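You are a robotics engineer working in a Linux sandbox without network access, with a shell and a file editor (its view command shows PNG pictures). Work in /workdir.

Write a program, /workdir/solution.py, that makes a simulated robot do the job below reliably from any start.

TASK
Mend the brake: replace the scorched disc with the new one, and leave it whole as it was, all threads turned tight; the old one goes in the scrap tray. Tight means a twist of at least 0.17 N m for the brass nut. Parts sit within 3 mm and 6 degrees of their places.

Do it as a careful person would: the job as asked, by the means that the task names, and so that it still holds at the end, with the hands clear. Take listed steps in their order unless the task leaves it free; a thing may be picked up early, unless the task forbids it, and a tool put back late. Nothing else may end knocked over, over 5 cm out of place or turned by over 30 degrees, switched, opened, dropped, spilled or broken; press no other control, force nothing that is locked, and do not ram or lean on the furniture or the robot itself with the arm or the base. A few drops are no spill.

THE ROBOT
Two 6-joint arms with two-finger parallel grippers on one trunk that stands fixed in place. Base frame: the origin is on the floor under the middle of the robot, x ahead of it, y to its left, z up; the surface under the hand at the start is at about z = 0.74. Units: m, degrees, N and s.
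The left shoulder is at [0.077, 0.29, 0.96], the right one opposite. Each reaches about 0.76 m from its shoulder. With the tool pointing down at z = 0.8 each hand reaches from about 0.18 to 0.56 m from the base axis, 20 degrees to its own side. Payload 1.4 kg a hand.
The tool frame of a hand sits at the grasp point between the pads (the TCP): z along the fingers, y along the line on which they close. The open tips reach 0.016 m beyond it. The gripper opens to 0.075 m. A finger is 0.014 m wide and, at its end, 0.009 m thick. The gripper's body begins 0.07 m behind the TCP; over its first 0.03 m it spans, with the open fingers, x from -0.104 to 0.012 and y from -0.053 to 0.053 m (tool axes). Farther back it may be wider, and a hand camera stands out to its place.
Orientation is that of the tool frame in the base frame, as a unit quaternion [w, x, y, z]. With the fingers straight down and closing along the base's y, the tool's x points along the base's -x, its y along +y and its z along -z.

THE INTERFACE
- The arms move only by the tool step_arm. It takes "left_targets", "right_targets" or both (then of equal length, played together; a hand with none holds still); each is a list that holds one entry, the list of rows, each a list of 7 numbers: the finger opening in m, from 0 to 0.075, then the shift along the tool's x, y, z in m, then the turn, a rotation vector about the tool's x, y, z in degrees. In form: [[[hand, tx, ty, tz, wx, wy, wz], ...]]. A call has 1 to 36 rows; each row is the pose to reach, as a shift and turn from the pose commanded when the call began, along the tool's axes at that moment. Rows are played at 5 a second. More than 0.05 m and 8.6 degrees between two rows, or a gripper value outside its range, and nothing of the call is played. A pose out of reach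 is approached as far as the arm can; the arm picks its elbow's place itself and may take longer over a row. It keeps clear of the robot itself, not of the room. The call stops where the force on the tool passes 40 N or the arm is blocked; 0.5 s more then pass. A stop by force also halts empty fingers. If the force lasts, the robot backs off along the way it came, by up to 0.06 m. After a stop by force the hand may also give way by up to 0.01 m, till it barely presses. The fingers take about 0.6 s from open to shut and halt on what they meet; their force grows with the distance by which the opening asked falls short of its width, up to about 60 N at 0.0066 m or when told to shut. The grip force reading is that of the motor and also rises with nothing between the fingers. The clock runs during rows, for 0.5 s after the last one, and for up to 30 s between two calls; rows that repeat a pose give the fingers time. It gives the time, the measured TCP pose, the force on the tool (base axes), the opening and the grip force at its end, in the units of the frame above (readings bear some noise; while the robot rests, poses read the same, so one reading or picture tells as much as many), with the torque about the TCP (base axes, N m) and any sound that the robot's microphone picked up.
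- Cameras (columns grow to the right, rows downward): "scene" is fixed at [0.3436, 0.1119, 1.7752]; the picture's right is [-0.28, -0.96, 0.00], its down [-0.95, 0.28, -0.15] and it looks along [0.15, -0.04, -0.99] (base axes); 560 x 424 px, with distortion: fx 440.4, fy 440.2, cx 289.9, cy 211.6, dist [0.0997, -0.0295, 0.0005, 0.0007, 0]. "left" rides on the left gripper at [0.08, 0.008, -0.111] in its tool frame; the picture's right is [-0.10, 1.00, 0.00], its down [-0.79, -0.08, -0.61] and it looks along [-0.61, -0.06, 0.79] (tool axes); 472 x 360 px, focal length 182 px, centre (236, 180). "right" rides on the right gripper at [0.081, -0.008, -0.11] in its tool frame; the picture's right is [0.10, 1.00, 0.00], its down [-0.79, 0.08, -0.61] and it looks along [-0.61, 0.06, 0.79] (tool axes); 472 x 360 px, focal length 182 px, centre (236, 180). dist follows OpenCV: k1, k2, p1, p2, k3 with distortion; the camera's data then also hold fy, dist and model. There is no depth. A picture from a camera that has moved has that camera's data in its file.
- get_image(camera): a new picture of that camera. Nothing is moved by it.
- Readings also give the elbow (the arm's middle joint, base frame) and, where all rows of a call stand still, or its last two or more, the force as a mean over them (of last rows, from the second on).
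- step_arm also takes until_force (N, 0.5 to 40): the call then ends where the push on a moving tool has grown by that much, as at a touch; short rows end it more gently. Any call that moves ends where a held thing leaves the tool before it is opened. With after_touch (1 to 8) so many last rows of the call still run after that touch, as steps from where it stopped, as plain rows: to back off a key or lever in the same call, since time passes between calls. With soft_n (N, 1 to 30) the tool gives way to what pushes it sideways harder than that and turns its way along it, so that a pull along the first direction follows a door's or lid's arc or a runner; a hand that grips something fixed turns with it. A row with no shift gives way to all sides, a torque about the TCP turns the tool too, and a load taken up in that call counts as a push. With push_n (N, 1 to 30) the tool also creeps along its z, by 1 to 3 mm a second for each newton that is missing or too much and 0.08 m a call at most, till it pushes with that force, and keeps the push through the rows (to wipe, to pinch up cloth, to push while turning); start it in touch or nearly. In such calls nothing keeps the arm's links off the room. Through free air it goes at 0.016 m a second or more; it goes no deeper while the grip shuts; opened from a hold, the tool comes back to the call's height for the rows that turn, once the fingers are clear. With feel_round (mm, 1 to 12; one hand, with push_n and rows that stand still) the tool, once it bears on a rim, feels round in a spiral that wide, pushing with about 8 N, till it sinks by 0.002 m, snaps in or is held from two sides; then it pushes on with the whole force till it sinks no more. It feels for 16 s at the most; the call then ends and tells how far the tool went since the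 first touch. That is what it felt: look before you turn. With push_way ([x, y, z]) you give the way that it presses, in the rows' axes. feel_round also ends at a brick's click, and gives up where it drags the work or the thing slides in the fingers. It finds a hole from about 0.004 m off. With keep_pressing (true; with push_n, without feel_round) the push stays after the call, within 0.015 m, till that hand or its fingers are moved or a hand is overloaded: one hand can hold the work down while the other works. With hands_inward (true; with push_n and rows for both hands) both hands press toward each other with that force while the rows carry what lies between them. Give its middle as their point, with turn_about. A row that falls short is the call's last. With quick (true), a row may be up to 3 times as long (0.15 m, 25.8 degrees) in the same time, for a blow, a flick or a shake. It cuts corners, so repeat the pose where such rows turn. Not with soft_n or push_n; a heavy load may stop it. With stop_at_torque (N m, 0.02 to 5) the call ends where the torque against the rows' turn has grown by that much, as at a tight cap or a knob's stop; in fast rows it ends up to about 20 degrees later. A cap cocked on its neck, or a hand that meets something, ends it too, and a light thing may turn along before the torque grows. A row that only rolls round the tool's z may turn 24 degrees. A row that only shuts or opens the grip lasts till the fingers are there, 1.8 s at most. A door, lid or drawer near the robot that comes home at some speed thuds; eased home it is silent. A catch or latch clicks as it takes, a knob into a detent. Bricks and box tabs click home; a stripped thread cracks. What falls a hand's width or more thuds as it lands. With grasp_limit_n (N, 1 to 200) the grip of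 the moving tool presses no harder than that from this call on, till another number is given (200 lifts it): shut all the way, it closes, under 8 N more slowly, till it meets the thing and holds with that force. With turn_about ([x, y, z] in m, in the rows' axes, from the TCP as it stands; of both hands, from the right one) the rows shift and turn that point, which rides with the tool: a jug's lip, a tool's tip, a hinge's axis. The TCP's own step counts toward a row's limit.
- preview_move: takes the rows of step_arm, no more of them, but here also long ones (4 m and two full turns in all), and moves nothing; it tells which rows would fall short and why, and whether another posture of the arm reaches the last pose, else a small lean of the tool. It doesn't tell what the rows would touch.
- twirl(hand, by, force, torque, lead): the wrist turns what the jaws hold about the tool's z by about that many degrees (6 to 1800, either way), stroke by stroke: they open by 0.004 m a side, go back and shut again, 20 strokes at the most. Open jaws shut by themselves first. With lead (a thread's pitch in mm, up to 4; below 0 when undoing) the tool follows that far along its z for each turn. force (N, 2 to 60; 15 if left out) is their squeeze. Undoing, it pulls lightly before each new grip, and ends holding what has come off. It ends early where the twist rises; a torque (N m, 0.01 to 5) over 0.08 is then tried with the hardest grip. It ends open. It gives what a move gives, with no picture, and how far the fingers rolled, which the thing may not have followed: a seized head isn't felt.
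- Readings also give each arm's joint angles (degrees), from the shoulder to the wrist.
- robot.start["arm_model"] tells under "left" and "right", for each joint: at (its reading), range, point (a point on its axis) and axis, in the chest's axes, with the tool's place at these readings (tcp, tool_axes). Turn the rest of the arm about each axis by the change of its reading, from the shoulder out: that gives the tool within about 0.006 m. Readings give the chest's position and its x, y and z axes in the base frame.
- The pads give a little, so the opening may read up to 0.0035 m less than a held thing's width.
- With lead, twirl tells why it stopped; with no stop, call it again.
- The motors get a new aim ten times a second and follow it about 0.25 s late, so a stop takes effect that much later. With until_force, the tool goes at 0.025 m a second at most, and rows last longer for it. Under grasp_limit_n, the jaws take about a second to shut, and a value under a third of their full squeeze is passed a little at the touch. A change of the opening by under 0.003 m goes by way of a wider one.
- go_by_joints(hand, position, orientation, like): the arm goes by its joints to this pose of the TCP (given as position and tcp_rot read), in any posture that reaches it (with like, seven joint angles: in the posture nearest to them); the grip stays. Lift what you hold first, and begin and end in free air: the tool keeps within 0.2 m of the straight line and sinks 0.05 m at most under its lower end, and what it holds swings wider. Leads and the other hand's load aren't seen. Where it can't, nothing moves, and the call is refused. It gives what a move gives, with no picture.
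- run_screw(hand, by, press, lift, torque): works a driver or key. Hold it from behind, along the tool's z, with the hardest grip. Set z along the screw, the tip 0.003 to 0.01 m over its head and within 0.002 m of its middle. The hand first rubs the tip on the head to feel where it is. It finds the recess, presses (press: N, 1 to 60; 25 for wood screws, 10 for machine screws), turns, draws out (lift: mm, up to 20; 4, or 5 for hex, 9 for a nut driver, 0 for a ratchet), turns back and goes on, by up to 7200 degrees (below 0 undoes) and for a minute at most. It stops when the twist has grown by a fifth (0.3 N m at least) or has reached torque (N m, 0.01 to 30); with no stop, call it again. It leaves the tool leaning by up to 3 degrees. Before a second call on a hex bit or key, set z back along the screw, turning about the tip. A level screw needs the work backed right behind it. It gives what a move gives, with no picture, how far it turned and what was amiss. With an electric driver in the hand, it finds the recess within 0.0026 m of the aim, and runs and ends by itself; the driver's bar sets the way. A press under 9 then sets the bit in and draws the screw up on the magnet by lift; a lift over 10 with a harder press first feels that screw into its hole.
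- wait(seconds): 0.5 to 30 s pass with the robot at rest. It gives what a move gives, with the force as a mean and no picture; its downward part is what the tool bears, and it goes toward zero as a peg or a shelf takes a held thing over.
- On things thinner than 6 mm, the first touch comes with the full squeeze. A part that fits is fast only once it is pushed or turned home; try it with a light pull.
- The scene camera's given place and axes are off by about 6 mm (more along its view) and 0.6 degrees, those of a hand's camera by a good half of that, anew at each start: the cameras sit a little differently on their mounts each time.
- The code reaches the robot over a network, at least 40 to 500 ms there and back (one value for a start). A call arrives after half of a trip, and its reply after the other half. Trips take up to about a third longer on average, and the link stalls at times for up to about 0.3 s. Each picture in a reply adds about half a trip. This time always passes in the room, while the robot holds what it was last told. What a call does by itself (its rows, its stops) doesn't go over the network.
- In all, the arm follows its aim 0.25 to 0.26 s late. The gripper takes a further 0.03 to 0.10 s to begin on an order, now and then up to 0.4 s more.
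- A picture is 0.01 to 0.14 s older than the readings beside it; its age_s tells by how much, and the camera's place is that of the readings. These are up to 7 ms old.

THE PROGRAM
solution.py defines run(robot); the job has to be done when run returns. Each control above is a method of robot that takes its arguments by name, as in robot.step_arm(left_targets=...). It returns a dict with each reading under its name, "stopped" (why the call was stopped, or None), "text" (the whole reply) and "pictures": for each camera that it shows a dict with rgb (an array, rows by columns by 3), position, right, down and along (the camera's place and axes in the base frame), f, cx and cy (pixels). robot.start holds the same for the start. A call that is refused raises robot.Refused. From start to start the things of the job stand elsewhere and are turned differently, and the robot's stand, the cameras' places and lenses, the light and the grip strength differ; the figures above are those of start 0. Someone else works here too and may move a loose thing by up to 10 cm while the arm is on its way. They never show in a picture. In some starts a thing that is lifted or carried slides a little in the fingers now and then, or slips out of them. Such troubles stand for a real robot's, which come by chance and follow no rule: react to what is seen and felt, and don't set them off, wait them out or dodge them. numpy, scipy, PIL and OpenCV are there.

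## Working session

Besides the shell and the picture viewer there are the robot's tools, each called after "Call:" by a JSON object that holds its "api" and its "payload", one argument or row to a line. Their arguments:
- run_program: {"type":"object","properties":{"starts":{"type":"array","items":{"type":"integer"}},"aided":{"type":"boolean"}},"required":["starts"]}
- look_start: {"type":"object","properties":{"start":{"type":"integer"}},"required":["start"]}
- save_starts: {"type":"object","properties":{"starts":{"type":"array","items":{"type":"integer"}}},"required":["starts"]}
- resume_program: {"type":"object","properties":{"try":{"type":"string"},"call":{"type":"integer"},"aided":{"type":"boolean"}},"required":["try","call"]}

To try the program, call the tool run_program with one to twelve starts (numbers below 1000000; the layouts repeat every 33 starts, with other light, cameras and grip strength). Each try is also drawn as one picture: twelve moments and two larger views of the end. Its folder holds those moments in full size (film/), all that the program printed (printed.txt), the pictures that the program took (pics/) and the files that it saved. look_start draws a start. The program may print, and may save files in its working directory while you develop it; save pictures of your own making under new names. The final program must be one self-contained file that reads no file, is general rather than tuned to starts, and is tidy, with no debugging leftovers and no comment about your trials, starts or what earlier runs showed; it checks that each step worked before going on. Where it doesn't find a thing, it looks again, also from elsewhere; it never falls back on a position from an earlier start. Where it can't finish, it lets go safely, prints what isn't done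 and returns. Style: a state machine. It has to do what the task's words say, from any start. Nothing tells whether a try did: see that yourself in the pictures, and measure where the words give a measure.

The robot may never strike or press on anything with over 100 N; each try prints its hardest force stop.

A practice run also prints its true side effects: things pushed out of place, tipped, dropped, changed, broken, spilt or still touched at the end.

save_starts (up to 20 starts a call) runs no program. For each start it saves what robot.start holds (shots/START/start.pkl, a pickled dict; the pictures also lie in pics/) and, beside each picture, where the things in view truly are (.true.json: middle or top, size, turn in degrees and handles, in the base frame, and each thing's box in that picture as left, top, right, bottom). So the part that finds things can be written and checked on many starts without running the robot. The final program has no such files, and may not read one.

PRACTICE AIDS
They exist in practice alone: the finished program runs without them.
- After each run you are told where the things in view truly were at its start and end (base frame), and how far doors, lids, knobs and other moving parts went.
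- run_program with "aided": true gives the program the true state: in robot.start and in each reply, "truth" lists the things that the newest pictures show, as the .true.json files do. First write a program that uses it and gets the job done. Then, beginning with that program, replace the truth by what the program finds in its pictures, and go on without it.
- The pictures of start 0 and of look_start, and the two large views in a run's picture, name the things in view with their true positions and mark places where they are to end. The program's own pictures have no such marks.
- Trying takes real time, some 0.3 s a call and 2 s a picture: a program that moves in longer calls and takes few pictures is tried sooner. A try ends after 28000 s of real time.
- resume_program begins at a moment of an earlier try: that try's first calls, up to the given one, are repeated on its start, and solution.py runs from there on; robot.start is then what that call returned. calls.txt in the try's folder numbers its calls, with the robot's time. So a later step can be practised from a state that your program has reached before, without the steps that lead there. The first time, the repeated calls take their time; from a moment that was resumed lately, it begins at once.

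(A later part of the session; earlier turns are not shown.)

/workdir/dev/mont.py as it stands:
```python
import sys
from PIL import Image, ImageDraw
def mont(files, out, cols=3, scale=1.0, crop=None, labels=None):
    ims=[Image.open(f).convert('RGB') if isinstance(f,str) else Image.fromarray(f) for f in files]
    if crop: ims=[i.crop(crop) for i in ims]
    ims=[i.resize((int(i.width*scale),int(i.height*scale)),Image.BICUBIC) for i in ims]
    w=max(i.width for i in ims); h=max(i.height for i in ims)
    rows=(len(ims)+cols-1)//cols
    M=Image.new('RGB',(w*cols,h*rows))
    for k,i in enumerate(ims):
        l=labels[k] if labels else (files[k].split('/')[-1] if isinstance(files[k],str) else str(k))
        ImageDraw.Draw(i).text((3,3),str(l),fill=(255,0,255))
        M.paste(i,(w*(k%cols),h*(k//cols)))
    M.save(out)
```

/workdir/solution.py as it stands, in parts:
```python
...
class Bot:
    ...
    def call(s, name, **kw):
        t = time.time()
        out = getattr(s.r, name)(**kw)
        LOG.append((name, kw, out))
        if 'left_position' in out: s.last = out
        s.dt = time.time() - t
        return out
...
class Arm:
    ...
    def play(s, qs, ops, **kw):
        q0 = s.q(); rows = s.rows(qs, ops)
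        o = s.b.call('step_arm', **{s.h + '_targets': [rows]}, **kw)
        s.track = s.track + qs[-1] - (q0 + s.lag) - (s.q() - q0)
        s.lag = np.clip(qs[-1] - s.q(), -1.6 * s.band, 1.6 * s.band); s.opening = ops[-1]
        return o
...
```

```bash
cd /workdir
mkdir -p src; cat > src/a_head.py <<'EOF'
"""Mend the joint brake: swap the scorched disc for the new one and close the brake again.

The hand cameras are the measuring tools. The brake's outline, fitted in their pictures, calibrates
the arms; every part is then measured in the fingers before it is set down.
"""
import cv2
import numpy as np
from scipy.optimize import least_squares
from scipy.spatial.transform import Rotation

UP = np.array([0.0, 0.0, 1.0])
TABLE = 0.74


class Trouble(Exception):
    """A step that could not be brought to its end."""


def turn(vector):
    """Rotation matrix of a rotation vector in degrees."""
    return Rotation.from_rotvec(np.asarray(vector, float), degrees=True).as_matrix()


def turn_of(matrix):
    """Rotation vector, in degrees, of a rotation matrix."""
    return Rotation.from_matrix(matrix).as_rotvec(degrees=True)


def heading(degrees):
    return np.array([np.cos(np.radians(degrees)), np.sin(np.radians(degrees)), 0.0])


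def bearing(vector):
    return float(np.degrees(np.arctan2(vector[1], vector[0])))


def wrap(degrees, period=360.0):
    return (degrees + period / 2) % period - period / 2


def norm(vector):
    return float(np.linalg.norm(vector))


def flat(vector):
    return np.array([vector[0], vector[1], 0.0])


def at_height(point, z):
    return np.array([point[0], point[1], z])


def attitude(yaw, pitch):
    """Tool axes: fingers down, leaning by pitch toward yaw, closing level and across yaw."""
    return turn(UP * yaw) @ turn([0, -pitch, 0]) @ np.diag([-1.0, 1.0, -1.0])


class Pose:
    """A place p and axes r (as columns)."""

    def __init__(self, p=(0, 0, 0), r=np.eye(3)):
        self.p, self.r = np.array(p, float), np.array(r, float)

    def __matmul__(self, other):
        return Pose(self.p + self.r @ other.p, self.r @ other.r)

    def inverse(self):
        return Pose(-self.r.T @ self.p, self.r.T)

    def apply(self, points):
        return np.asarray(points) @ self.r.T + self.p

    def shifted(self, shift):
        return Pose(self.p + shift, self.r)

    def nudged(self, step, pivot=None):
        """Turned by step[3:] (degrees) about the pivot, then shifted by step[:3]."""
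        pivot, r = self.p if pivot is None else pivot, turn(step[3:])
        return Pose(pivot + r @ (self.p - pivot) + step[:3], r @ self.r)

    def step_to(self, other):
        return np.r_[other.p - self.p, turn_of(other.r @ self.r.T)]

    def tilt(self):
        return float(np.degrees(np.arccos(np.clip(self.r[2, 2], -1, 1))))
EOF
cat > src/c_arm.py <<'EOF'


# ---------------------------------------------------------------- the arms

class Link:
    """The robot and its newest readings."""

    def __init__(self, robot):
        self.robot, self.readings, self.text = robot, robot.start, ""

    def call(self, name, **arguments):
        reply = getattr(self.robot, name)(**arguments)
        if "left_position" in reply:
            self.readings, self.text = reply, reply["text"].lower()
        return reply


class Arm:
    """One arm: its kinematics, its calibration, and moves that make up for the joints' friction."""

    JOINTS = [0, 1, 3, 4, 5, 6]
    FRICTION = np.array([0.28, 1.2, 0.95, 0.7, 0.55, 0.5])
    PLAY = np.array([0.15, 0.0, 0.0, 0.0, 0.0, 0.0])

    def __init__(self, link, side):
        start, model = link.robot.start, link.robot.start["arm_model"][side]
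        chest = Pose(start["chest position"], np.array(start["chest axes"]).T)
        self.link, self.side = link, side
        self.zero = np.array(model["at"])[self.JOINTS]
        self.limits = np.array(model["range"])[self.JOINTS]
        self.points = chest.apply(np.array(model["point"])[self.JOINTS])
        self.axes = np.array(model["axis"])[self.JOINTS] @ chest.r.T
        self.axes /= np.linalg.norm(self.axes, axis=1)[:, None]
        self.home = chest @ Pose(model["tcp"], turn(turn_of(np.array(model["tool_axes"]).T)))
        self.offsets, self.base, self.play = np.zeros(6), np.zeros(3), self.PLAY.copy()
        self.local = np.zeros(3)
        self.lag, self.slack = np.zeros(6), np.zeros(6)
        self.opening = 0.075
        self.q = self.read()
        picture = start["pictures"][side]
        self.mount = self.chain(self.q).inverse() @ picture_pose(picture)
        self.views = []

    def chain(self, q, jacobian=False):
        """The tool's pose at joint angles q, as the motors would read it."""
        r, t, axes, points = np.eye(3), np.zeros(3), [], []
        for axis, point, step in zip(self.axes, self.points, turn(self.axes * (q - self.zero)[:, None])):
            axes.append(r @ axis)
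            points.append(r @ point + t)
            t, r = t + r @ (point - step @ point), r @ step
        pose = Pose(t, r) @ self.home
        if not jacobian:
            return pose
        return pose, np.vstack([np.radians(np.cross(axes, pose.p - points)).T, np.transpose(axes)])

    def read(self):
        """Joint angles, sharpened by the finer reading of the tool's place."""
        q = np.array(self.link.readings[self.side + "_joint angles"])[self.JOINTS]
        pose, jacobian = self.chain(q, True)
        j, miss = jacobian[:3], self.link.readings[self.side + "_position"] - pose.p
        return q + j.T @ np.linalg.solve(j @ j.T + np.eye(3) * 2.5e-5, miss)

    def reading(self, name):
        return np.array(self.link.readings[f"{self.side}_{name}"])

    def tool(self, q=None, slack=None):
        """Where the tool truly is."""
        q, slack = self.q if q is None else q, self.slack if slack is None else slack
        return self.chain(q + self.offsets - slack * self.play).shifted(self.base + self.local)

    def camera(self):
        return self.tool() @ self.mount

    def solve(self, goal, seed):
        """Joint angles that bring the tool truly to the goal, or None."""
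        q, goal = seed + self.offsets, goal.shifted(-self.base - self.local)
        scale = np.array([1, 1, 1, 0.003, 0.003, 0.003])
        for _ in range(40):
            pose, jacobian = self.chain(q, True)
            miss, jacobian = pose.step_to(goal) * scale, jacobian * scale[:, None]
            if norm(miss) < 2e-5:
                q = q - self.offsets
                inside = np.all(q > self.limits[:, 0] + 1) and np.all(q < self.limits[:, 1] - 1)
                return q if inside else None
            step = np.linalg.solve(jacobian.T @ jacobian + 1e-9 * np.eye(6), jacobian.T @ miss)
            q += step / max(1.0, np.abs(step).max() / 15)
            q[2] = max(q[2], 20.0)
        return None

    def path(self, poses):
        """Joint angles for a run of true poses."""
        q, run = self.q, []
        for pose in poses:
            q = self.solve(pose, q)
            if q is None:
                raise Trouble(f"the {self.side} arm does not reach {np.round(pose.p, 3)}")
            run.append(q)
        return run

    def lead(self, run):
        """Commands for a run of joint angles: each joint is led by its friction and its play."""
        q, lag, slack, commands = self.q, self.lag.copy(), self.slack.copy(), []
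        link = q - slack * self.play
        for goal in run:
            way = np.where(np.abs(goal - link) > 0.04, np.sign(goal - link), 0.0)
            link = np.where(way != 0, goal, link)
            slack = np.where(way != 0, way, slack)
            lag = np.where(way != 0, way * self.FRICTION, lag)
            commands.append(link + slack * self.play + lag)
        return commands

    def send(self, commands, openings, **options):
        """Play joint commands as rows; returns why the call was stopped, or None."""
        begin = self.q + self.lag
        origin, rows, before, last = self.chain(begin).inverse(), [], begin, self.chain(begin)
        for command, opening in zip(commands, openings):
            step = last.step_to(self.chain(command))
            parts = int(np.ceil(max(norm(step[:3]) / 0.047, norm(step[3:]) / 8.2, 1e-6)))
            for k in range(1, parts + 1):
                last = self.chain(before + (command - before) * k / parts)
                row = origin @ last
                rows.append([float(v) for v in (opening, *row.p, *turn_of(row.r))])
            before = command
        stopped = self.link.call("step_arm", **{self.side + "_targets": [rows]}, **options)["stopped"]
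        self.opening, old = openings[-1], self.q
        self.q = self.read()
        for command in commands:
            new = np.clip(old, command - self.FRICTION, command + self.FRICTION)
            self.slack = np.clip(self.slack + (new - old) / np.maximum(self.play, 0.05), -1, 1)
            old = new
        self.lag = np.zeros(6) if stopped else commands[-1] - self.q
        return stopped

    def forget_lag(self):
        """After a move in free air no joint can trail by more than its friction."""
        self.lag = np.clip(self.lag, -1.5 * self.FRICTION, 1.5 * self.FRICTION)

    def line(self, goal, pace=0.025, start=None):
        """Poses on the straight way to the goal."""
        start = self.tool() if start is None else start
        step = start.step_to(goal)
        count = int(np.ceil(max(norm(step[:3]) / pace, norm(step[3:]) / 7.0, 1e-6)))
        return [start.nudged(step * k / count) for k in range(1, count + 1)]

    def move(self, *goals, pace=0.025, opening=None, settle=3, **options):
        """Go through the goals on straight lines."""
        poses = [self.tool()]
        for goal in goals:
            poses += self.line(goal, pace, poses[-1])
        run, stopped = self.path(poses[1:]), None
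        opening = self.opening if opening is None else opening
        while run and not stopped:
            part, run = run[:24], run[24:]
            commands = self.lead(part)
            commands += [commands[-1]] * (0 if run else settle)
            stopped = self.send(commands, [opening] * len(commands), **options)
            self.forget_lag()
        return stopped

    def grip(self, opening, **options):
        command = self.q + self.lag
        self.send([command] * 2, [opening] * 2, **options)
        return float(self.reading("opening"))

    def learn(self, seen, weight=1.0):
        """Add a measured camera pose to the calibration of joint offsets, play and base."""
        self.views.append((self.q.copy(), self.slack.copy(), seen @ self.mount.inverse(), weight))
        views = self.views[:12] + self.views[12:][-18:]
        spread = np.r_[2, 1.5, 1.5, 5, 4, 5, 0.03, 0.03, 0.03, 0.08]
        noise = np.r_[0.0008, 0.0008, 0.0008, 0.25, 0.25, 0.25]
        x, prior = np.r_[self.offsets, self.base, self.play[0]], np.r_[np.zeros(9), self.PLAY[0]]
        for _ in range(3):
            rows, misses = [np.diag(1 / spread)], [(prior - x) / spread]
            for q, slack, tool, weight in views:
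                pose, jacobian = self.chain(q + x[:6] - slack * np.r_[x[9], self.PLAY[1:]], True)
                miss = pose.shifted(x[6:9]).step_to(tool) / noise
                trust = weight / np.sqrt(1 + (miss / 3) ** 2)
                rows.append(np.c_[jacobian, np.eye(6)[:, :3], -slack[0] * jacobian[:, 0]] * (trust / noise)[:, None])
                misses.append(miss * trust)
            x = x + np.linalg.lstsq(np.vstack(rows), np.concatenate(misses), rcond=None)[0]
        self.offsets, self.base, self.play[0] = x[:6], x[6:9], np.clip(x[9], 0.05, 0.3)
        self.local = np.zeros(3)
        self.local = self.views[-1][2].p - self.tool().p
EOF
cat > src/b_vision.py <<'EOF'


# ---------------------------------------------------------------- seeing

FINGER = np.array([[7, 15.9, -35], [7, 11.7, -25], [7, 7.4, -15], [7, 5.7, -8], [7, 4.3, 0], [7, 2.9, 8],
                   [7, 1.5, 14.3], [7, 0, 14.3], [-5, 0, 14.3], [-12, 0, 7], [-20, 0, -3.2],
                   [-35, 0, -27.3], [-50, 0, -48.2]]) / 1000


def picture_pose(picture):
    return Pose(picture["position"], turn(turn_of(np.array([picture[k] for k in ("right", "down", "along")]).T)))


class Shape:
    """Edges (points with tangents) and the upright solid cylinders (x, y, radius, foot, top) of a thing."""

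    def __init__(self, points=np.zeros((0, 3)), tangents=np.zeros((0, 3)), solids=(), walls=()):
        self.points, self.tangents, self.solids, self.walls = points, tangents, list(solids), list(walls)

    def __add__(self, other):
        return Shape(np.vstack([self.points, other.points]), np.vstack([self.tangents, other.tangents]),
                     self.solids + other.solids, self.walls + other.walls)

    def shifted(self, shift):
        step = np.array([shift[0], shift[1], 0, shift[2], shift[2]])
        return Shape(self.points + shift, self.tangents, [s + step for s in self.solids],
                     [w + step for w in self.walls])

    def hides(self, points, eye):
        """Which of the points lie behind this thing's solids."""
        ray, hidden = eye - points, np.zeros(len(points), bool)
        a, rise = (ray[:, :2] ** 2).sum(1) + 1e-12, np.where(np.abs(ray[:, 2]) < 1e-9, 1e-9, ray[:, 2])
        for x, y, radius, foot, top in self.solids:
            out = points[:, :2] - [x, y]
            b = (out * ray[:, :2]).sum(1)
            k = b * b - a * ((out * out).sum(1) - (radius - 3e-4) ** 2)
            root = np.sqrt(np.maximum(k, 0))
            u, v = (foot + 2e-4 - points[:, 2]) / rise, (top - 2e-4 - points[:, 2]) / rise
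            enter = np.maximum(np.maximum((-b - root) / a, np.minimum(u, v)), 0)
            leave = np.minimum(np.minimum((-b + root) / a, np.maximum(u, v)), 1)
            hidden |= (k > 0) & (leave > enter)
        return hidden

    def outline(self, eye):
        """The edges seen from the eye, with the walls' silhouettes."""
        points, tangents = [self.points], [self.tangents]
        for x, y, radius, foot, top in self.walls:
            out = eye - [x, y, eye[2]]
            half = np.degrees(np.arccos(min(radius / max(norm(out), 1e-6), 1)))
            for z in np.arange(foot + 0.001, top, 0.0018):
                points.append([[x, y, z] + radius * heading(bearing(out) + way * half) for way in (-1, 1)])
                tangents.append([UP, UP])
        points, tangents = np.vstack(points), np.vstack(tangents)
        seen = ~self.hides(points, eye)
        return points[seen], tangents[seen]


def ring(radius, z, gap=0.002):
    angles = np.linspace(0, 2 * np.pi, max(12, int(2 * np.pi * radius / gap)), endpoint=False)
    c, s = np.cos(angles), np.sin(angles)
    return Shape(np.c_[radius * c, radius * s, 0 * c + z], np.c_[-s, c, 0 * c])


def solid(radius, foot, top, wall=False):
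    cylinder = np.array([0, 0, radius, foot, top])
    return Shape(solids=[cylinder], walls=[cylinder] if wall else [])


def polyline(corners, gap=0.002):
    shape = Shape()
    for a, b in zip(corners[:-1], corners[1:]):
        count = max(2, int(norm(b - a) / gap))
        shape += Shape(a + (np.arange(count)[:, None] + 0.5) / count * (b - a),
                       np.tile((b - a) / norm(b - a), (count, 1)))
    return shape


def finger_outlines(opening):
    finger = FINGER + [0, opening / 2, 0]
    return finger, finger * [1, -1, 1]


class View:
    """A picture with its camera."""

    def __init__(self, picture, pose=None):
        self.rgb, self.pose = picture["rgb"], picture_pose(picture) if pose is None else pose
        self.focal = np.array([picture["f"], picture.get("fy", picture["f"])])
        self.centre = np.array([picture["cx"], picture["cy"]]) - 0.5
        self.distortion = np.array(picture.get("dist", np.zeros(5)), float)
        self.lab = cv2.cvtColor(self.rgb.astype(np.float32) / 255, cv2.COLOR_RGB2Lab)
        self.smooth = cv2.GaussianBlur(self.lab * np.float32([1, 1.5, 1.5]), (0, 0), 0.6)
        self.covered = np.zeros(self.rgb.shape[:2], np.uint8)

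    def project(self, points, camera=None):
        camera = self.pose if camera is None else camera
        local = (points - camera.p) @ camera.r
        xy = local[..., :2] / np.maximum(local[..., 2:], 1e-3)
        if self.distortion.any():
            r2 = np.minimum((xy ** 2).sum(-1, keepdims=True), 2.0)
            xy = xy * (1 + self.distortion[0] * r2 + self.distortion[1] * r2 ** 2)
        return xy * self.focal + self.centre

    def on_level(self, pixels, z):
        """Where the pixels' rays meet the height z."""
        xy = bent = (np.asarray(pixels, float) - self.centre) / self.focal
        for _ in range(6):
            r2 = np.minimum((xy ** 2).sum(-1, keepdims=True), 2.0)
            xy = bent / (1 + self.distortion[0] * r2 + self.distortion[1] * r2 ** 2)
        rays = np.concatenate([xy, np.ones_like(xy[..., :1])], -1) @ self.pose.r.T
        return self.pose.p + rays * ((z - self.pose.p[2]) / np.minimum(rays[..., 2:], -1e-3))

    def cover_gripper(self, mount, opening):
        """Mark the pixels that the hand's own fingers and body fill."""
        for finger in finger_outlines(opening):
            root = finger[0] + np.array([0, np.sign(finger[0, 1]) * 0.012, -0.02])
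            corners = np.vstack([root, finger, [0.007, finger[-1, 1], -0.07]])
            cv2.fillPoly(self.covered, [np.round(self.project(corners, mount)).astype(np.int32)], 1)
        self.covered[int(self.project(np.array([0.007, 0, -0.056]), mount)[1]):] = 1
        self.covered = cv2.dilate(self.covered, np.ones((5, 5), np.uint8))

    def shows(self, pixels):
        height, width = self.covered.shape
        u, v = np.round(pixels[..., 0]).astype(int), np.round(pixels[..., 1]).astype(int)
        inside = (u > 2) & (u < width - 3) & (v > 2) & (v < height - 3)
        return inside & (self.covered[v.clip(0, height - 1), u.clip(0, width - 1)] == 0)

    def edges(self, pixels, normals, reach):
        """For each pixel, the offset along its normal of the likeliest edge, and that edge's strength (0 to 1)."""
        along, across = np.arange(-reach - 0.75, reach + 0.76, 0.25), normals[:, ::-1] * [-1, 1]
        profile = 0
        for side in (-0.8, 0, 0.8):
            grid = (pixels[:, None] + along[:, None] * normals[:, None] + side * across[:, None]).astype(np.float32)
            profile = profile + cv2.remap(self.smooth, grid, None, cv2.INTER_CUBIC, borderMode=cv2.BORDER_REPLICATE)
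        slope, along = np.linalg.norm(profile[:, 4:] - profile[:, :-4], axis=2) / 3, along[2:-2]
        a, b, c = slope[:, :-2], slope[:, 1:-1], slope[:, 2:]
        score = ((b >= c) & (b > a)) * b / (b + 4) * np.exp(-0.5 * (along[1:-1] / (0.8 * reach)) ** 2)
        best = np.arange(len(pixels)), score.argmax(1)
        a, b, c = a[best], b[best], c[best]
        offset = along[1:-1][best[1]] + 0.25 * np.clip(0.5 * (a - c) / np.minimum(a - 2 * b + c, -1e-6), -1, 1)
        return offset, (score[best] > 0) * b * b / (b * b + 16)

    def visible(self, shape, camera, others):
        """A shape's edge points in sight, with their pixels and normals; others are (shape, pose in its frame)."""
        points, tangents = shape.outline(camera.p)
        pixels = self.project(points, camera)
        keep = self.shows(pixels)
        for other, pose in others:
            back = pose.inverse()
            keep &= ~other.hides(back.apply(points), back.apply(camera.p))
        points, pixels = points[keep], pixels[keep]
        way = self.project(points + 1e-4 * tangents[keep], camera) - pixels
        return points, pixels, way[:, ::-1] * [1, -1] / (np.linalg.norm(way, axis=1)[:, None] + 1e-12)

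    def fit(self, shape, guess, spread, reaches=(4, 3, 2, 1.5, 1.5), pivot=None, others=()):
        """Fit a shape's pose to the edges. Spread is the guess's doubt (m, degrees) along the view's world axes.

        Returns the pose and the share of its outline that lies on edges.
        """
        spread, x, pose = np.asarray(spread, float), np.zeros(6), guess
        pivot = guess.p if pivot is None else pivot
        tiny = np.r_[1e-5, 1e-5, 1e-5, 0.01, 0.01, 0.01]
        for reach in reaches:
            back = pose.inverse()
            points, pixels, normals = self.visible(shape, back @ self.pose, [(s, back @ p) for s, p in others])
            if len(points) < 12:
                return pose, 0.0
            offset, strength = self.edges(pixels, normals, reach)
            moved = [self.project(guess.nudged(x + step, pivot).apply(points)) for step in np.diag(tiny)]
            slopes = np.stack([((m - pixels) * normals).sum(1) for m in moved], 1) * (spread / tiny)
            step = np.zeros(6)
            for scale in (0.6, 0.35, 0.2, 0.2, 0.2):
                miss = offset - slopes @ step
                weight = strength / (1 + (miss / (scale * reach)) ** 2) / max(0.8, 0.5 * reach) ** 2
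                step = np.linalg.solve(slopes.T @ (slopes * weight[:, None]) + np.eye(6),
                                       slopes.T @ (weight * offset) - x / spread)
            x = x + step * spread
            pose = guess.nudged(x, pivot)
        return pose, float(np.mean(strength * np.exp(-0.5 * ((offset - slopes @ step) / 0.5) ** 2)))


def fit_mount(picture, mount, opening):
    """The camera's true pose on the hand, from the fingers' outline in its picture."""
    view, fingers = View(picture, mount), Shape()
    for finger in finger_outlines(opening):
        fingers += polyline(finger)
    hand, quality = view.fit(fingers, Pose(), [0.0025] * 3 + [0.25] * 3, (9, 8, 6, 5, 4, 3, 2, 1.5), mount.p)
    return hand.inverse() @ mount, quality
EOF
cat > dev/log.py <<'EOF'


import pickle, time
np.set_printoptions(precision=4, suppress=True, linewidth=200)
LOG = []
_out = open('dev.txt', 'w')
def say(*a):
    print(len(LOG) - 1, *a, file=_out, flush=True)
_call = Link.call
def _logged(self, name, **kw):
    if not LOG: LOG.append(('start', {}, self.robot.start))
    t = time.time(); o = _call(self, name, **kw); LOG.append((name, kw, o)); o['real'] = time.time() - t
    extra = [l for l in o['text'].split('\n') if not l.startswith(('left_', 'right_', 'chest', 'clock', 'left joints', 'right joints', 'taken'))]
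    if extra: say('   >>', name, ' | '.join(extra)[:600])
    return o
Link.call = _logged
def save(): pickle.dump(LOG, open('log.pkl', 'wb'))
def thing(o, name): return [t for t in o['truth'] if t['name'] == name and 'centre' in t]
def show(tag, A, goal=None):
    o = A.link.readings; h = A.side; T = A.tool()
    say(tag, 't', o['clock'], 'p', T.p, '' if goal is None else np.round(goal.step_to(T) * [1000, 1000, 1000, 1, 1, 1], 1), 'F', o[h + '_wrist_force'], 'M', o[h + '_moment'], 'op', o[h + '_opening'], o[h + '_finger_force'], 'lag', np.round(A.lag, 1))
def snap(L, cam='left'):
    o = L.call('get_image', camera=cam)
    if 'truth' in o: say('   truth', ' | '.join(f"{t['name']} {t['centre']} y{t.get('yaw')} t{t.get('tilt')}" for t in o['truth'] if 'centre' in t and t['name'] in WATCH))
    return o
WATCH = ('brass nut', 'brake body')
EOF
cat > dev/e4.py <<'EOF'

NUT = solid(.012, .014, .026, True) + solid(.007, 0, .014) + ring(.012, .026) + ring(.0033, .026)
BODY = solid(.048, 0, .024, True) + solid(.047, .024, .03) + ring(.048, 0, .004)
PLATE = solid(.047, 0, .006) + solid(.02, .006, .018) + ring(.047, .006, .003) + ring(.047, 0, .004) + ring(.02, .018, .003)
def whole(nuts):
    s = BODY + PLATE.shifted(UP * .039)
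    for k in nuts: s = s + NUT.shifted(.039 * heading(120 * k) + UP * .045)
    return s
def look(L, A, B, shape, first=False):
    o = snap(L, A.side); v = View(o['pictures'][A.side], A.camera()); v.cover_gripper(A.mount, float(A.reading('opening')))
    piv = A.tool().p; g = B
    if first:
        m = cv2.GaussianBlur(((v.lab[..., 2] > 15) & (v.lab[..., 1] > -8)).astype(np.float32), (0, 0), 5)
        N = np.array([.039 * heading(120 * k) + UP * .066 for k in range(3)]); sp = np.array([.004, .004, .004, 2.5, 2.5, 3])
        X = np.random.default_rng(0).normal(size=(2000, 6)) * sp; sc = []
        for x in X:
            uv = v.project(B.nudged(x, piv).apply(N)).round().astype(int); sc.append(m[uv[:, 1].clip(0, 359), uv[:, 0].clip(0, 471)].sum() - .01 * ((x / sp) ** 2).sum())
        g = B.nudged(X[np.argsort(sc)[-20:]].mean(0), piv)
    p, q = v.fit(shape, g, [.005] * 3 + [2] * 3, (7, 6, 5, 4, 3, 3, 2, 2, 1.5, 1.5), piv)
    seen = B @ p.inverse() @ v.pose; before = A.tool()
    A.learn(seen)
    say('look q %.2f' % q, 'surprise', np.round(before.step_to(seen @ A.mount.inverse()) * [1000, 1000, 1000, 1, 1, 1], 1), 'off', np.round(A.offsets, 1), 'local', np.round(A.local * 1000, 1), 'play %.2f' % A.play[0])
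    return v
def setup(robot):
    L = Link(robot); A = Arm(L, 'left')
    A.mount, q = fit_mount(robot.start['pictures']['left'], A.mount, float(A.reading('opening')))
    c = np.array(thing(robot.start, 'brake body')[0]['centre']); B = Pose(at_height(c, TABLE)); az = bearing(c - A.points[0])
    for i, (du, z, yaw, pitch) in enumerate([(-.03, .88, 0, 12), (0, .855, -45, 15), (0, .855, 45, 15), (0, .855, 0, 25)]):
        G = Pose(at_height(c + du * heading(az), z), attitude(az + yaw, pitch)); A.move(G); show('view', A, G); look(L, A, B, whole(range(3)), i == 0)
    return L, A, B, az
def run(robot):
    try: main(robot)
    finally: save()
EOF
cat > dev/e4b.py <<'EOF'
def main(robot):
    L, A, B, az = setup(robot)
    n = B.apply(.039 * heading(240)); R = attitude(az, 0)
    G = Pose(at_height(n, .835), R); A.move(G, opening=.04); show('above', A, G); look(L, A, B, whole(range(3)))
    G = Pose(at_height(n, .816), R); A.move(G, pace=.008); show('at', A, G); look(L, A, B, whole(range(3)))
    A.move(G, pace=.008); show('at', A, G); look(L, A, B, whole(range(3)))
    for i in range(8):
        o = L.call('twirl', hand='left', by=-360, lead=-1.0, force=25); A.q = A.read(); show('twirl', A, G); say('real', o['real']); snap(L)
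        if o['left_finger_force'] > 5: break
    snap(L, 'scene')
EOF
cat src/a_head.py src/b_vision.py src/c_arm.py dev/log.py dev/e4.py dev/e4b.py > solution.py
```

```text
(no output)
```

Call:
{"api": "run_program", "payload": {
  "starts": [14],
  "aided": true
}}

```text
start 14: the program ran to its end; ended at 103 s after 17 calls; force stops 0; side effects: none; picture: runs/006_start14/film.png
truly, at the start (base frame, m): new disc middle [0.423, 0.061, 0.744], turned -16.0 degrees; end plate middle [0.405, 0.16, 0.788], turned -90.0 degrees; brass nut middle [0.444, 0.16, 0.798], turned -90.0 degrees; brass nut middle [0.386, 0.194, 0.798], turned -90.0 degrees; brass nut middle [0.386, 0.126, 0.798], turned -90.0 degrees; scrap tray top [0.401, -0.108, 0.744], turned -148.0 degrees; scrap tray middle [0.401, -0.108, 0.754], turned -148.0 degrees; brake body middle [0.405, 0.16, 0.767], turned -90.0 degrees; steel cycloid disc middle [0.334, -0.399, 0.744], turned -55.0 degrees; output flange middle [0.435, -0.38, 0.769], turned -80.0 degrees
truly, at the end (base frame, m): new disc middle [0.423, 0.061, 0.744], turned -16.0 degrees; end plate middle [0.405, 0.16, 0.788], turned -90.0 degrees; brass nut middle [0.444, 0.16, 0.798], turned -90.0 degrees; brass nut middle [0.385, 0.193, 0.798], turned -90.0 degrees; brass nut middle [0.386, 0.126, 0.799], turned 20.0 degrees; scrap tray top [0.401, -0.108, 0.744], turned -148.0 degrees; brake body middle [0.405, 0.16, 0.767], turned -90.0 degrees; scrap tray middle [0.401, -0.108, 0.754], turned -148.0 degrees; brake leaflet middle [0.721, 0.246, 0.873], turned -78.0 degrees; steel cycloid disc middle [0.334, -0.399, 0.744], turned -55.0 degrees; output flange middle [0.435, -0.38, 0.769],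 turned -80.0 degrees
```

```bash
cd /workdir; cat $(ls -d runs/* | tail -1)/dev.txt | cut -c1-420
```

```text
1 view t 2.8 p [0.3765 0.1719 0.8784] [-0.7  0.6 -1.6 -0.   0.3  0.3] F [-2.7, 0.9, -0.5] M [-0.01, 0.08, 0.06] op 0.0752 0.0 lag [ 0.4  1.  -1.1 -0.6  0.7 -0.7]
2    truth brass nut [0.444, 0.16, 0.798] y-90.0 t0 | brass nut [0.386, 0.194, 0.798] y-90.0 t0 | brass nut [0.386, 0.126, 0.798] y-90.0 t0 | brake body [0.405, 0.16, 0.767] y-90.0 t0
2 look q 0.56 surprise [-0.3  1.7  1.7  0.6 -0.1 -0.7] off [ 0.1 -0.  -0.   0.2  0.5 -0.7] local [-0.  0.  0.] play 0.15
3 view t 5.7 p [0.4053 0.1608 0.8535] [ 0.3  0.8 -1.5  0.3  0.4  0.2] F [-3.8, 1.5, -1.0] M [0.02, -0.04, 0.06] op 0.0752 0.2 lag [-0.2  0.7 -0.5  0.3 -0.7 -0.6]
4    truth brass nut [0.444, 0.16, 0.798] y-90.0 t0 | brass nut [0.386, 0.194, 0.798] y-90.0 t0 | brass nut [0.386, 0.126, 0.798] y-90.0 t0 | brake body [0.405, 0.16, 0.767] y-90.0 t0
4 look q 0.58 surprise [ 0.2  0.3 -0.3  0.7 -0.2  0.5] off [ 0.1  0.  -0.1  0.2  0.9 -0.5] local [ 0.  -0.1 -0.1] play 0.12
5 view t 9.9 p [0.404  0.1599 0.8532] [-1.  -0.1 -1.8 -0.1  0.2 -0.3] F [-4.2, 2.2, -0.7] M [-0.06, -0.04, -0.05] op 0.0752 0.0 lag [ 0.3  1.1 -1.3  1.   0.8  0.8]
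6    truth brass nut [0.444, 0.16, 0.798] y-90.0 t0 | brass nut [0.386, 0.194, 0.798] y-90.0 t0 | brass nut [0.386, 0.126, 0.798] y-90.0 t0 | brake body [0.405, 0.16, 0.767] y-90.0 t0
6 look q 0.57 surprise [-0.4 -0.   0.2 -0.4  0.1 -0.2] off [ 0.   0.1 -0.   0.1  0.7 -0.6] local [-0.2 -0.1  0.1] play 0.11
7 view t 12.9 p [0.4029 0.161  0.8536] [-2.1  1.  -1.4  0.2  0.6  0.1] F [2.9, -1.5, -0.1] M [0.04, 0.06, 0.09] op 0.0752 0.2 lag [-0.3 -1.3  0.9 -1.  -0.6 -0.6]
8    truth brass nut [0.444, 0.16, 0.798] y-90.0 t0 | brass nut [0.386, 0.194, 0.798] y-90.0 t0 | brass nut [0.386, 0.126, 0.798] y-90.0 t0 | brake body [0.405, 0.16, 0.767] y-90.0 t0
8 look q 0.57 surprise [-0.7  0.5 -0.8  0.4  0.1  0.1] off [-0.2 -0.2  0.5 -0.1  0.7 -0.9] local [-0.6  0.2 -0.5] play 0.11
9 above t 15.2 p [0.3846 0.1277 0.8338] [-0.9  1.5 -1.2  0.3  0.2 -0.1] F [-4.5, 2.9, 0.1] M [0.03, -0.06, -0.04] op 0.0402 0.0 lag [ 0.3  1.1 -1.2  0.7 -0.7  0.7]
10    truth brass nut [0.444, 0.16, 0.798] y-90.0 t0 | brass nut [0.386, 0.194, 0.798] y-90.0 t0 | brass nut [0.386, 0.126, 0.798] y-90.0 t0 | brake body [0.405, 0.16, 0.767] y-90.0 t0
10 look q 0.55 surprise [ 2.6  0.4 -0.4 -0.1  0.2  0.6] off [-0.8 -0.2  0.9 -0.5  0.6 -1.3] local [ 1.2  0.3 -0.6] play 0.14
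11 at t 17.2 p [0.3843 0.1275 0.815 ] [-1.2  1.3 -1.   0.1  0.3 -0.1] F [-0.3, 0.8, 1.8] M [0.06, 0.03, -0.07] op 0.0402 0.0 lag [ 0.4  1.1  0.7 -0.7 -0.7  0.7]
12    truth brass nut [0.444, 0.16, 0.798] y-90.0 t0 | brass nut [0.386, 0.194, 0.798] y-90.0 t0 | brass nut [0.386, 0.126, 0.798] y-90.0 t0 | brake body [0.405, 0.16, 0.767] y-90.0 t0
12 look q 0.55 surprise [-0.7  0.4  0.2 -0.   0.2  0.3] off [-1.  -0.1  1.  -0.6  0.5 -1.5] local [ 0.4  0.6 -0.3] play 0.16
13 at t 18.7 p [0.3846 0.1281 0.8156] [-0.9  1.8 -0.4  0.2  0.2  0.1] F [-5.1, 2.8, 0.0] M [-0.05, 0.01, -0.02] op 0.0402 0.1 lag [ 0.4  1.3 -1.2  0.6  0.4  0.6]
14    truth brass nut [0.444, 0.16, 0.798] y-90.0 t0 | brass nut [0.386, 0.194, 0.798] y-90.0 t0 | brass nut [0.386, 0.126, 0.798] y-90.0 t0 | brake body [0.405, 0.16, 0.767] y-90.0 t0
14 look q 0.55 surprise [ 0.4 -0.9 -0.5  0.2  0.4  0.4] off [-1.2  0.   0.7 -0.5  0.5 -1.5] local [ 0.6 -0.3 -0.6] play 0.17
15    >> twirl fingers rolled: -112.0 | strokes: 4 | stopped: the grip shut on nothing
15 twirl t 102.3 p [0.391  0.1235 0.8309] [ 5.5 -2.8 14.9 -0.9 -1.3 99.7] F [0.6, -0.7, 0.7] M [0.01, 0.02, 0.0] op 0.0 16.9 lag [ 0.4  1.3 -1.2  0.6  0.4  0.6]
15 real 90.79094791412354
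16    truth brass nut [0.444, 0.16, 0.798] y-90.0 t0 | brass nut [0.385, 0.193, 0.798] y-90.0 t0 | brass nut [0.386, 0.126, 0.799] y20.0 t0 | brake body [0.405, 0.16, 0.767] y-90.0 t0
17    truth brass nut [0.444, 0.16, 0.798] y-90.0 t0 | brass nut [0.385, 0.193, 0.798] y-90.0 t0 | brass nut [0.386, 0.126, 0.799] y20.0 t0 | brake body [0.405, 0.16, 0.767] y-90.0 t0
```

View /workdir/runs/006_start14/film.png

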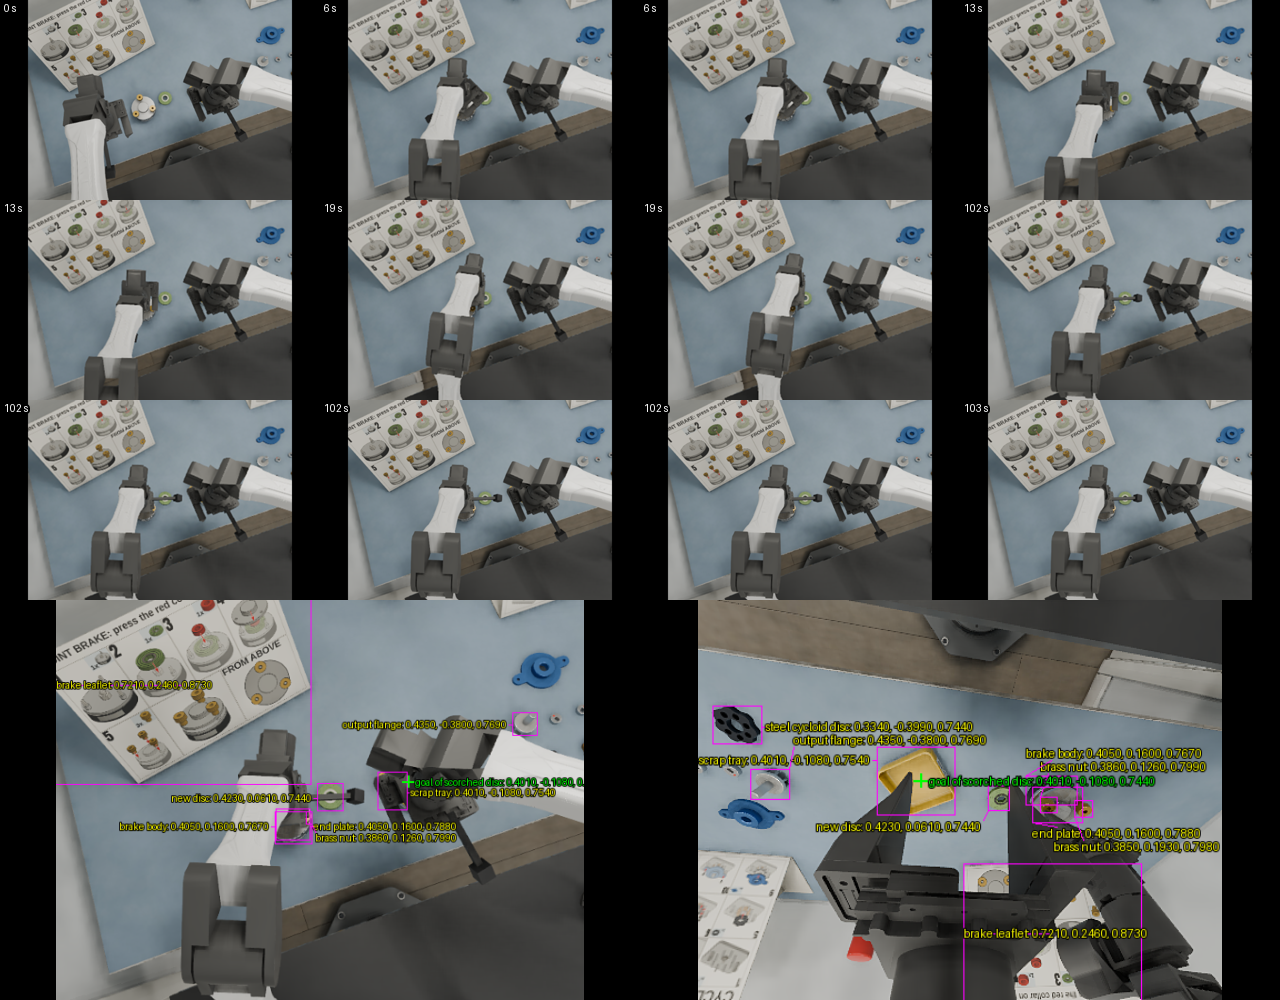

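```bash
cd /workdir; python3 - <<'EOF'
s=open('src/c_arm.py').read()
s=s.replace('''            commands.append(link + slack * self.play + lag)
        return commands
''','''            commands.append(link + slack * self.play + lag)
        ahead = np.diff(np.array(run + run[-1:]), axis=0) * self.SLOWNESS
        return list(commands + ahead)
''').replace('''    PLAY = np''','''    SLOWNESS = np.array([0, 0, 0, 0.9, 0.9, 0.9])
    PLAY = np''')
s=s.replace('''        run, stopped = self.path(poses[1:]), None
        opening = self.opening if opening is None else opening
        while run and not stopped:
            part, run = run[:24], run[24:]
''','''        return self.follow(poses[1:], opening, settle, **options)

    def follow(self, poses, opening=None, settle=3, **options):
        run, stopped = self.path(poses), None
        opening = self.opening if opening is None else opening
        while run and not stopped:
            part, run = run[:20], run[20:]
''')
open('src/c_arm.py','w').write(s)
EOF
cat > dev/e5.py <<'EOF'
PINCH = np.array([0, 0, .011])
def at(point, yaw, pitch):
    R = attitude(yaw, pitch); return Pose(point - R @ PINCH, R)
def arc(p0, p1, y0, y1, pitch):
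    n = int(np.ceil(abs(y1 - y0) / 7.2)); return [at(p0 + (p1 - p0) * k / n, y0 + (y1 - y0) * k / n, pitch) for k in range(1, n + 1)]
def main(robot):
    L, A, B, az = setup(robot)
    n = B.apply(.039 * heading(240)); az = bearing(n - A.points[0]); pitch = 10.4; S = 60
    G = at(at_height(n, .826), az - S, pitch); A.move(G, opening=.04); show('above', A, G); look(L, A, B, whole(range(3)))
    z = .806
    G = at(at_height(n, z), az - S, pitch); A.move(G, pace=.008); show('at', A, G); look(L, A, B, whole(range(3)))
    for i in range(10):
        t0 = time.time(); p = at_height(n, z)
        A.grip(0., grasp_limit_n=40); show('grip', A, at(p, az - S, pitch))
        A.follow(arc(p, p + UP * .0008, az - S, az + S, pitch), settle=2); show('turned', A, at(p, az + S, pitch))
        o = snap(L); nz = [t for t in thing(o, 'brass nut') if norm(flat(t['centre'] - n)) < .02][0]['centre'][2]; z = nz + .008; p = at_height(n, z)
        A.move(at(p + UP * .005, az + S, pitch)); show('pull', A, at(p, az + S, pitch))
        if A.tool().apply(PINCH)[2] > z + .0035: snap(L); break
        A.move(at(p, az + S, pitch))
        A.grip(.04); show('open', A, at(p, az + S, pitch))
        A.follow(arc(p, p, az + S, az - S, pitch), settle=3); show('back', A, at(p, az - S, pitch)); say('real', time.time() - t0)
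    snap(L, 'scene')
EOF
sed -i "s/^WATCH = .*/WATCH = ('brass nut',)/" dev/log.py
cat src/a_head.py src/b_vision.py src/c_arm.py dev/log.py dev/e4.py dev/e5.py > solution.py
```

```text
(no output)
```

Call:
{"api": "run_program", "payload": {
  "starts": [14],
  "aided": true
}}

```text
start 14: the program ran to its end; ended at 174 s after 83 calls; force stops 0; side effects: none; picture: runs/007_start14/film.png
truly, at the start (base frame, m): new disc middle [0.423, 0.061, 0.744], turned -16.0 degrees; end plate middle [0.405, 0.16, 0.788], turned -90.0 degrees; brass nut middle [0.444, 0.16, 0.798], turned -90.0 degrees; brass nut middle [0.386, 0.194, 0.798], turned -90.0 degrees; brass nut middle [0.386, 0.126, 0.798], turned -90.0 degrees; scrap tray top [0.401, -0.108, 0.744], turned -148.0 degrees; scrap tray middle [0.401, -0.108, 0.754], turned -148.0 degrees; brake body middle [0.405, 0.16, 0.767], turned -90.0 degrees; steel cycloid disc middle [0.334, -0.399, 0.744], turned -55.0 degrees; output flange middle [0.435, -0.38, 0.769], turned -80.0 degrees
truly, at the end (base frame, m): new disc middle [0.324, 0.044, 0.744], turned -13.0 degrees; end plate middle [0.402, 0.16, 0.788], turned -89.0 degrees; brass nut middle [0.441, 0.161, 0.798], turned -89.0 degrees; brass nut middle [0.382, 0.194, 0.798], turned -89.0 degrees; brass nut middle [0.383, 0.126, 0.802], turned 14.0 degrees; scrap tray top [0.401, -0.108, 0.744], turned -148.0 degrees; brake body middle [0.402, 0.16, 0.767], turned -89.0 degrees; scrap tray middle [0.401, -0.108, 0.754], turned -148.0 degrees; brake leaflet middle [0.721, 0.246, 0.873], turned -78.0 degrees; steel cycloid disc middle [0.334, -0.399, 0.744], turned -55.0 degrees; output flange middle [0.435, -0.38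, 0.769], turned -80.0 degrees
```

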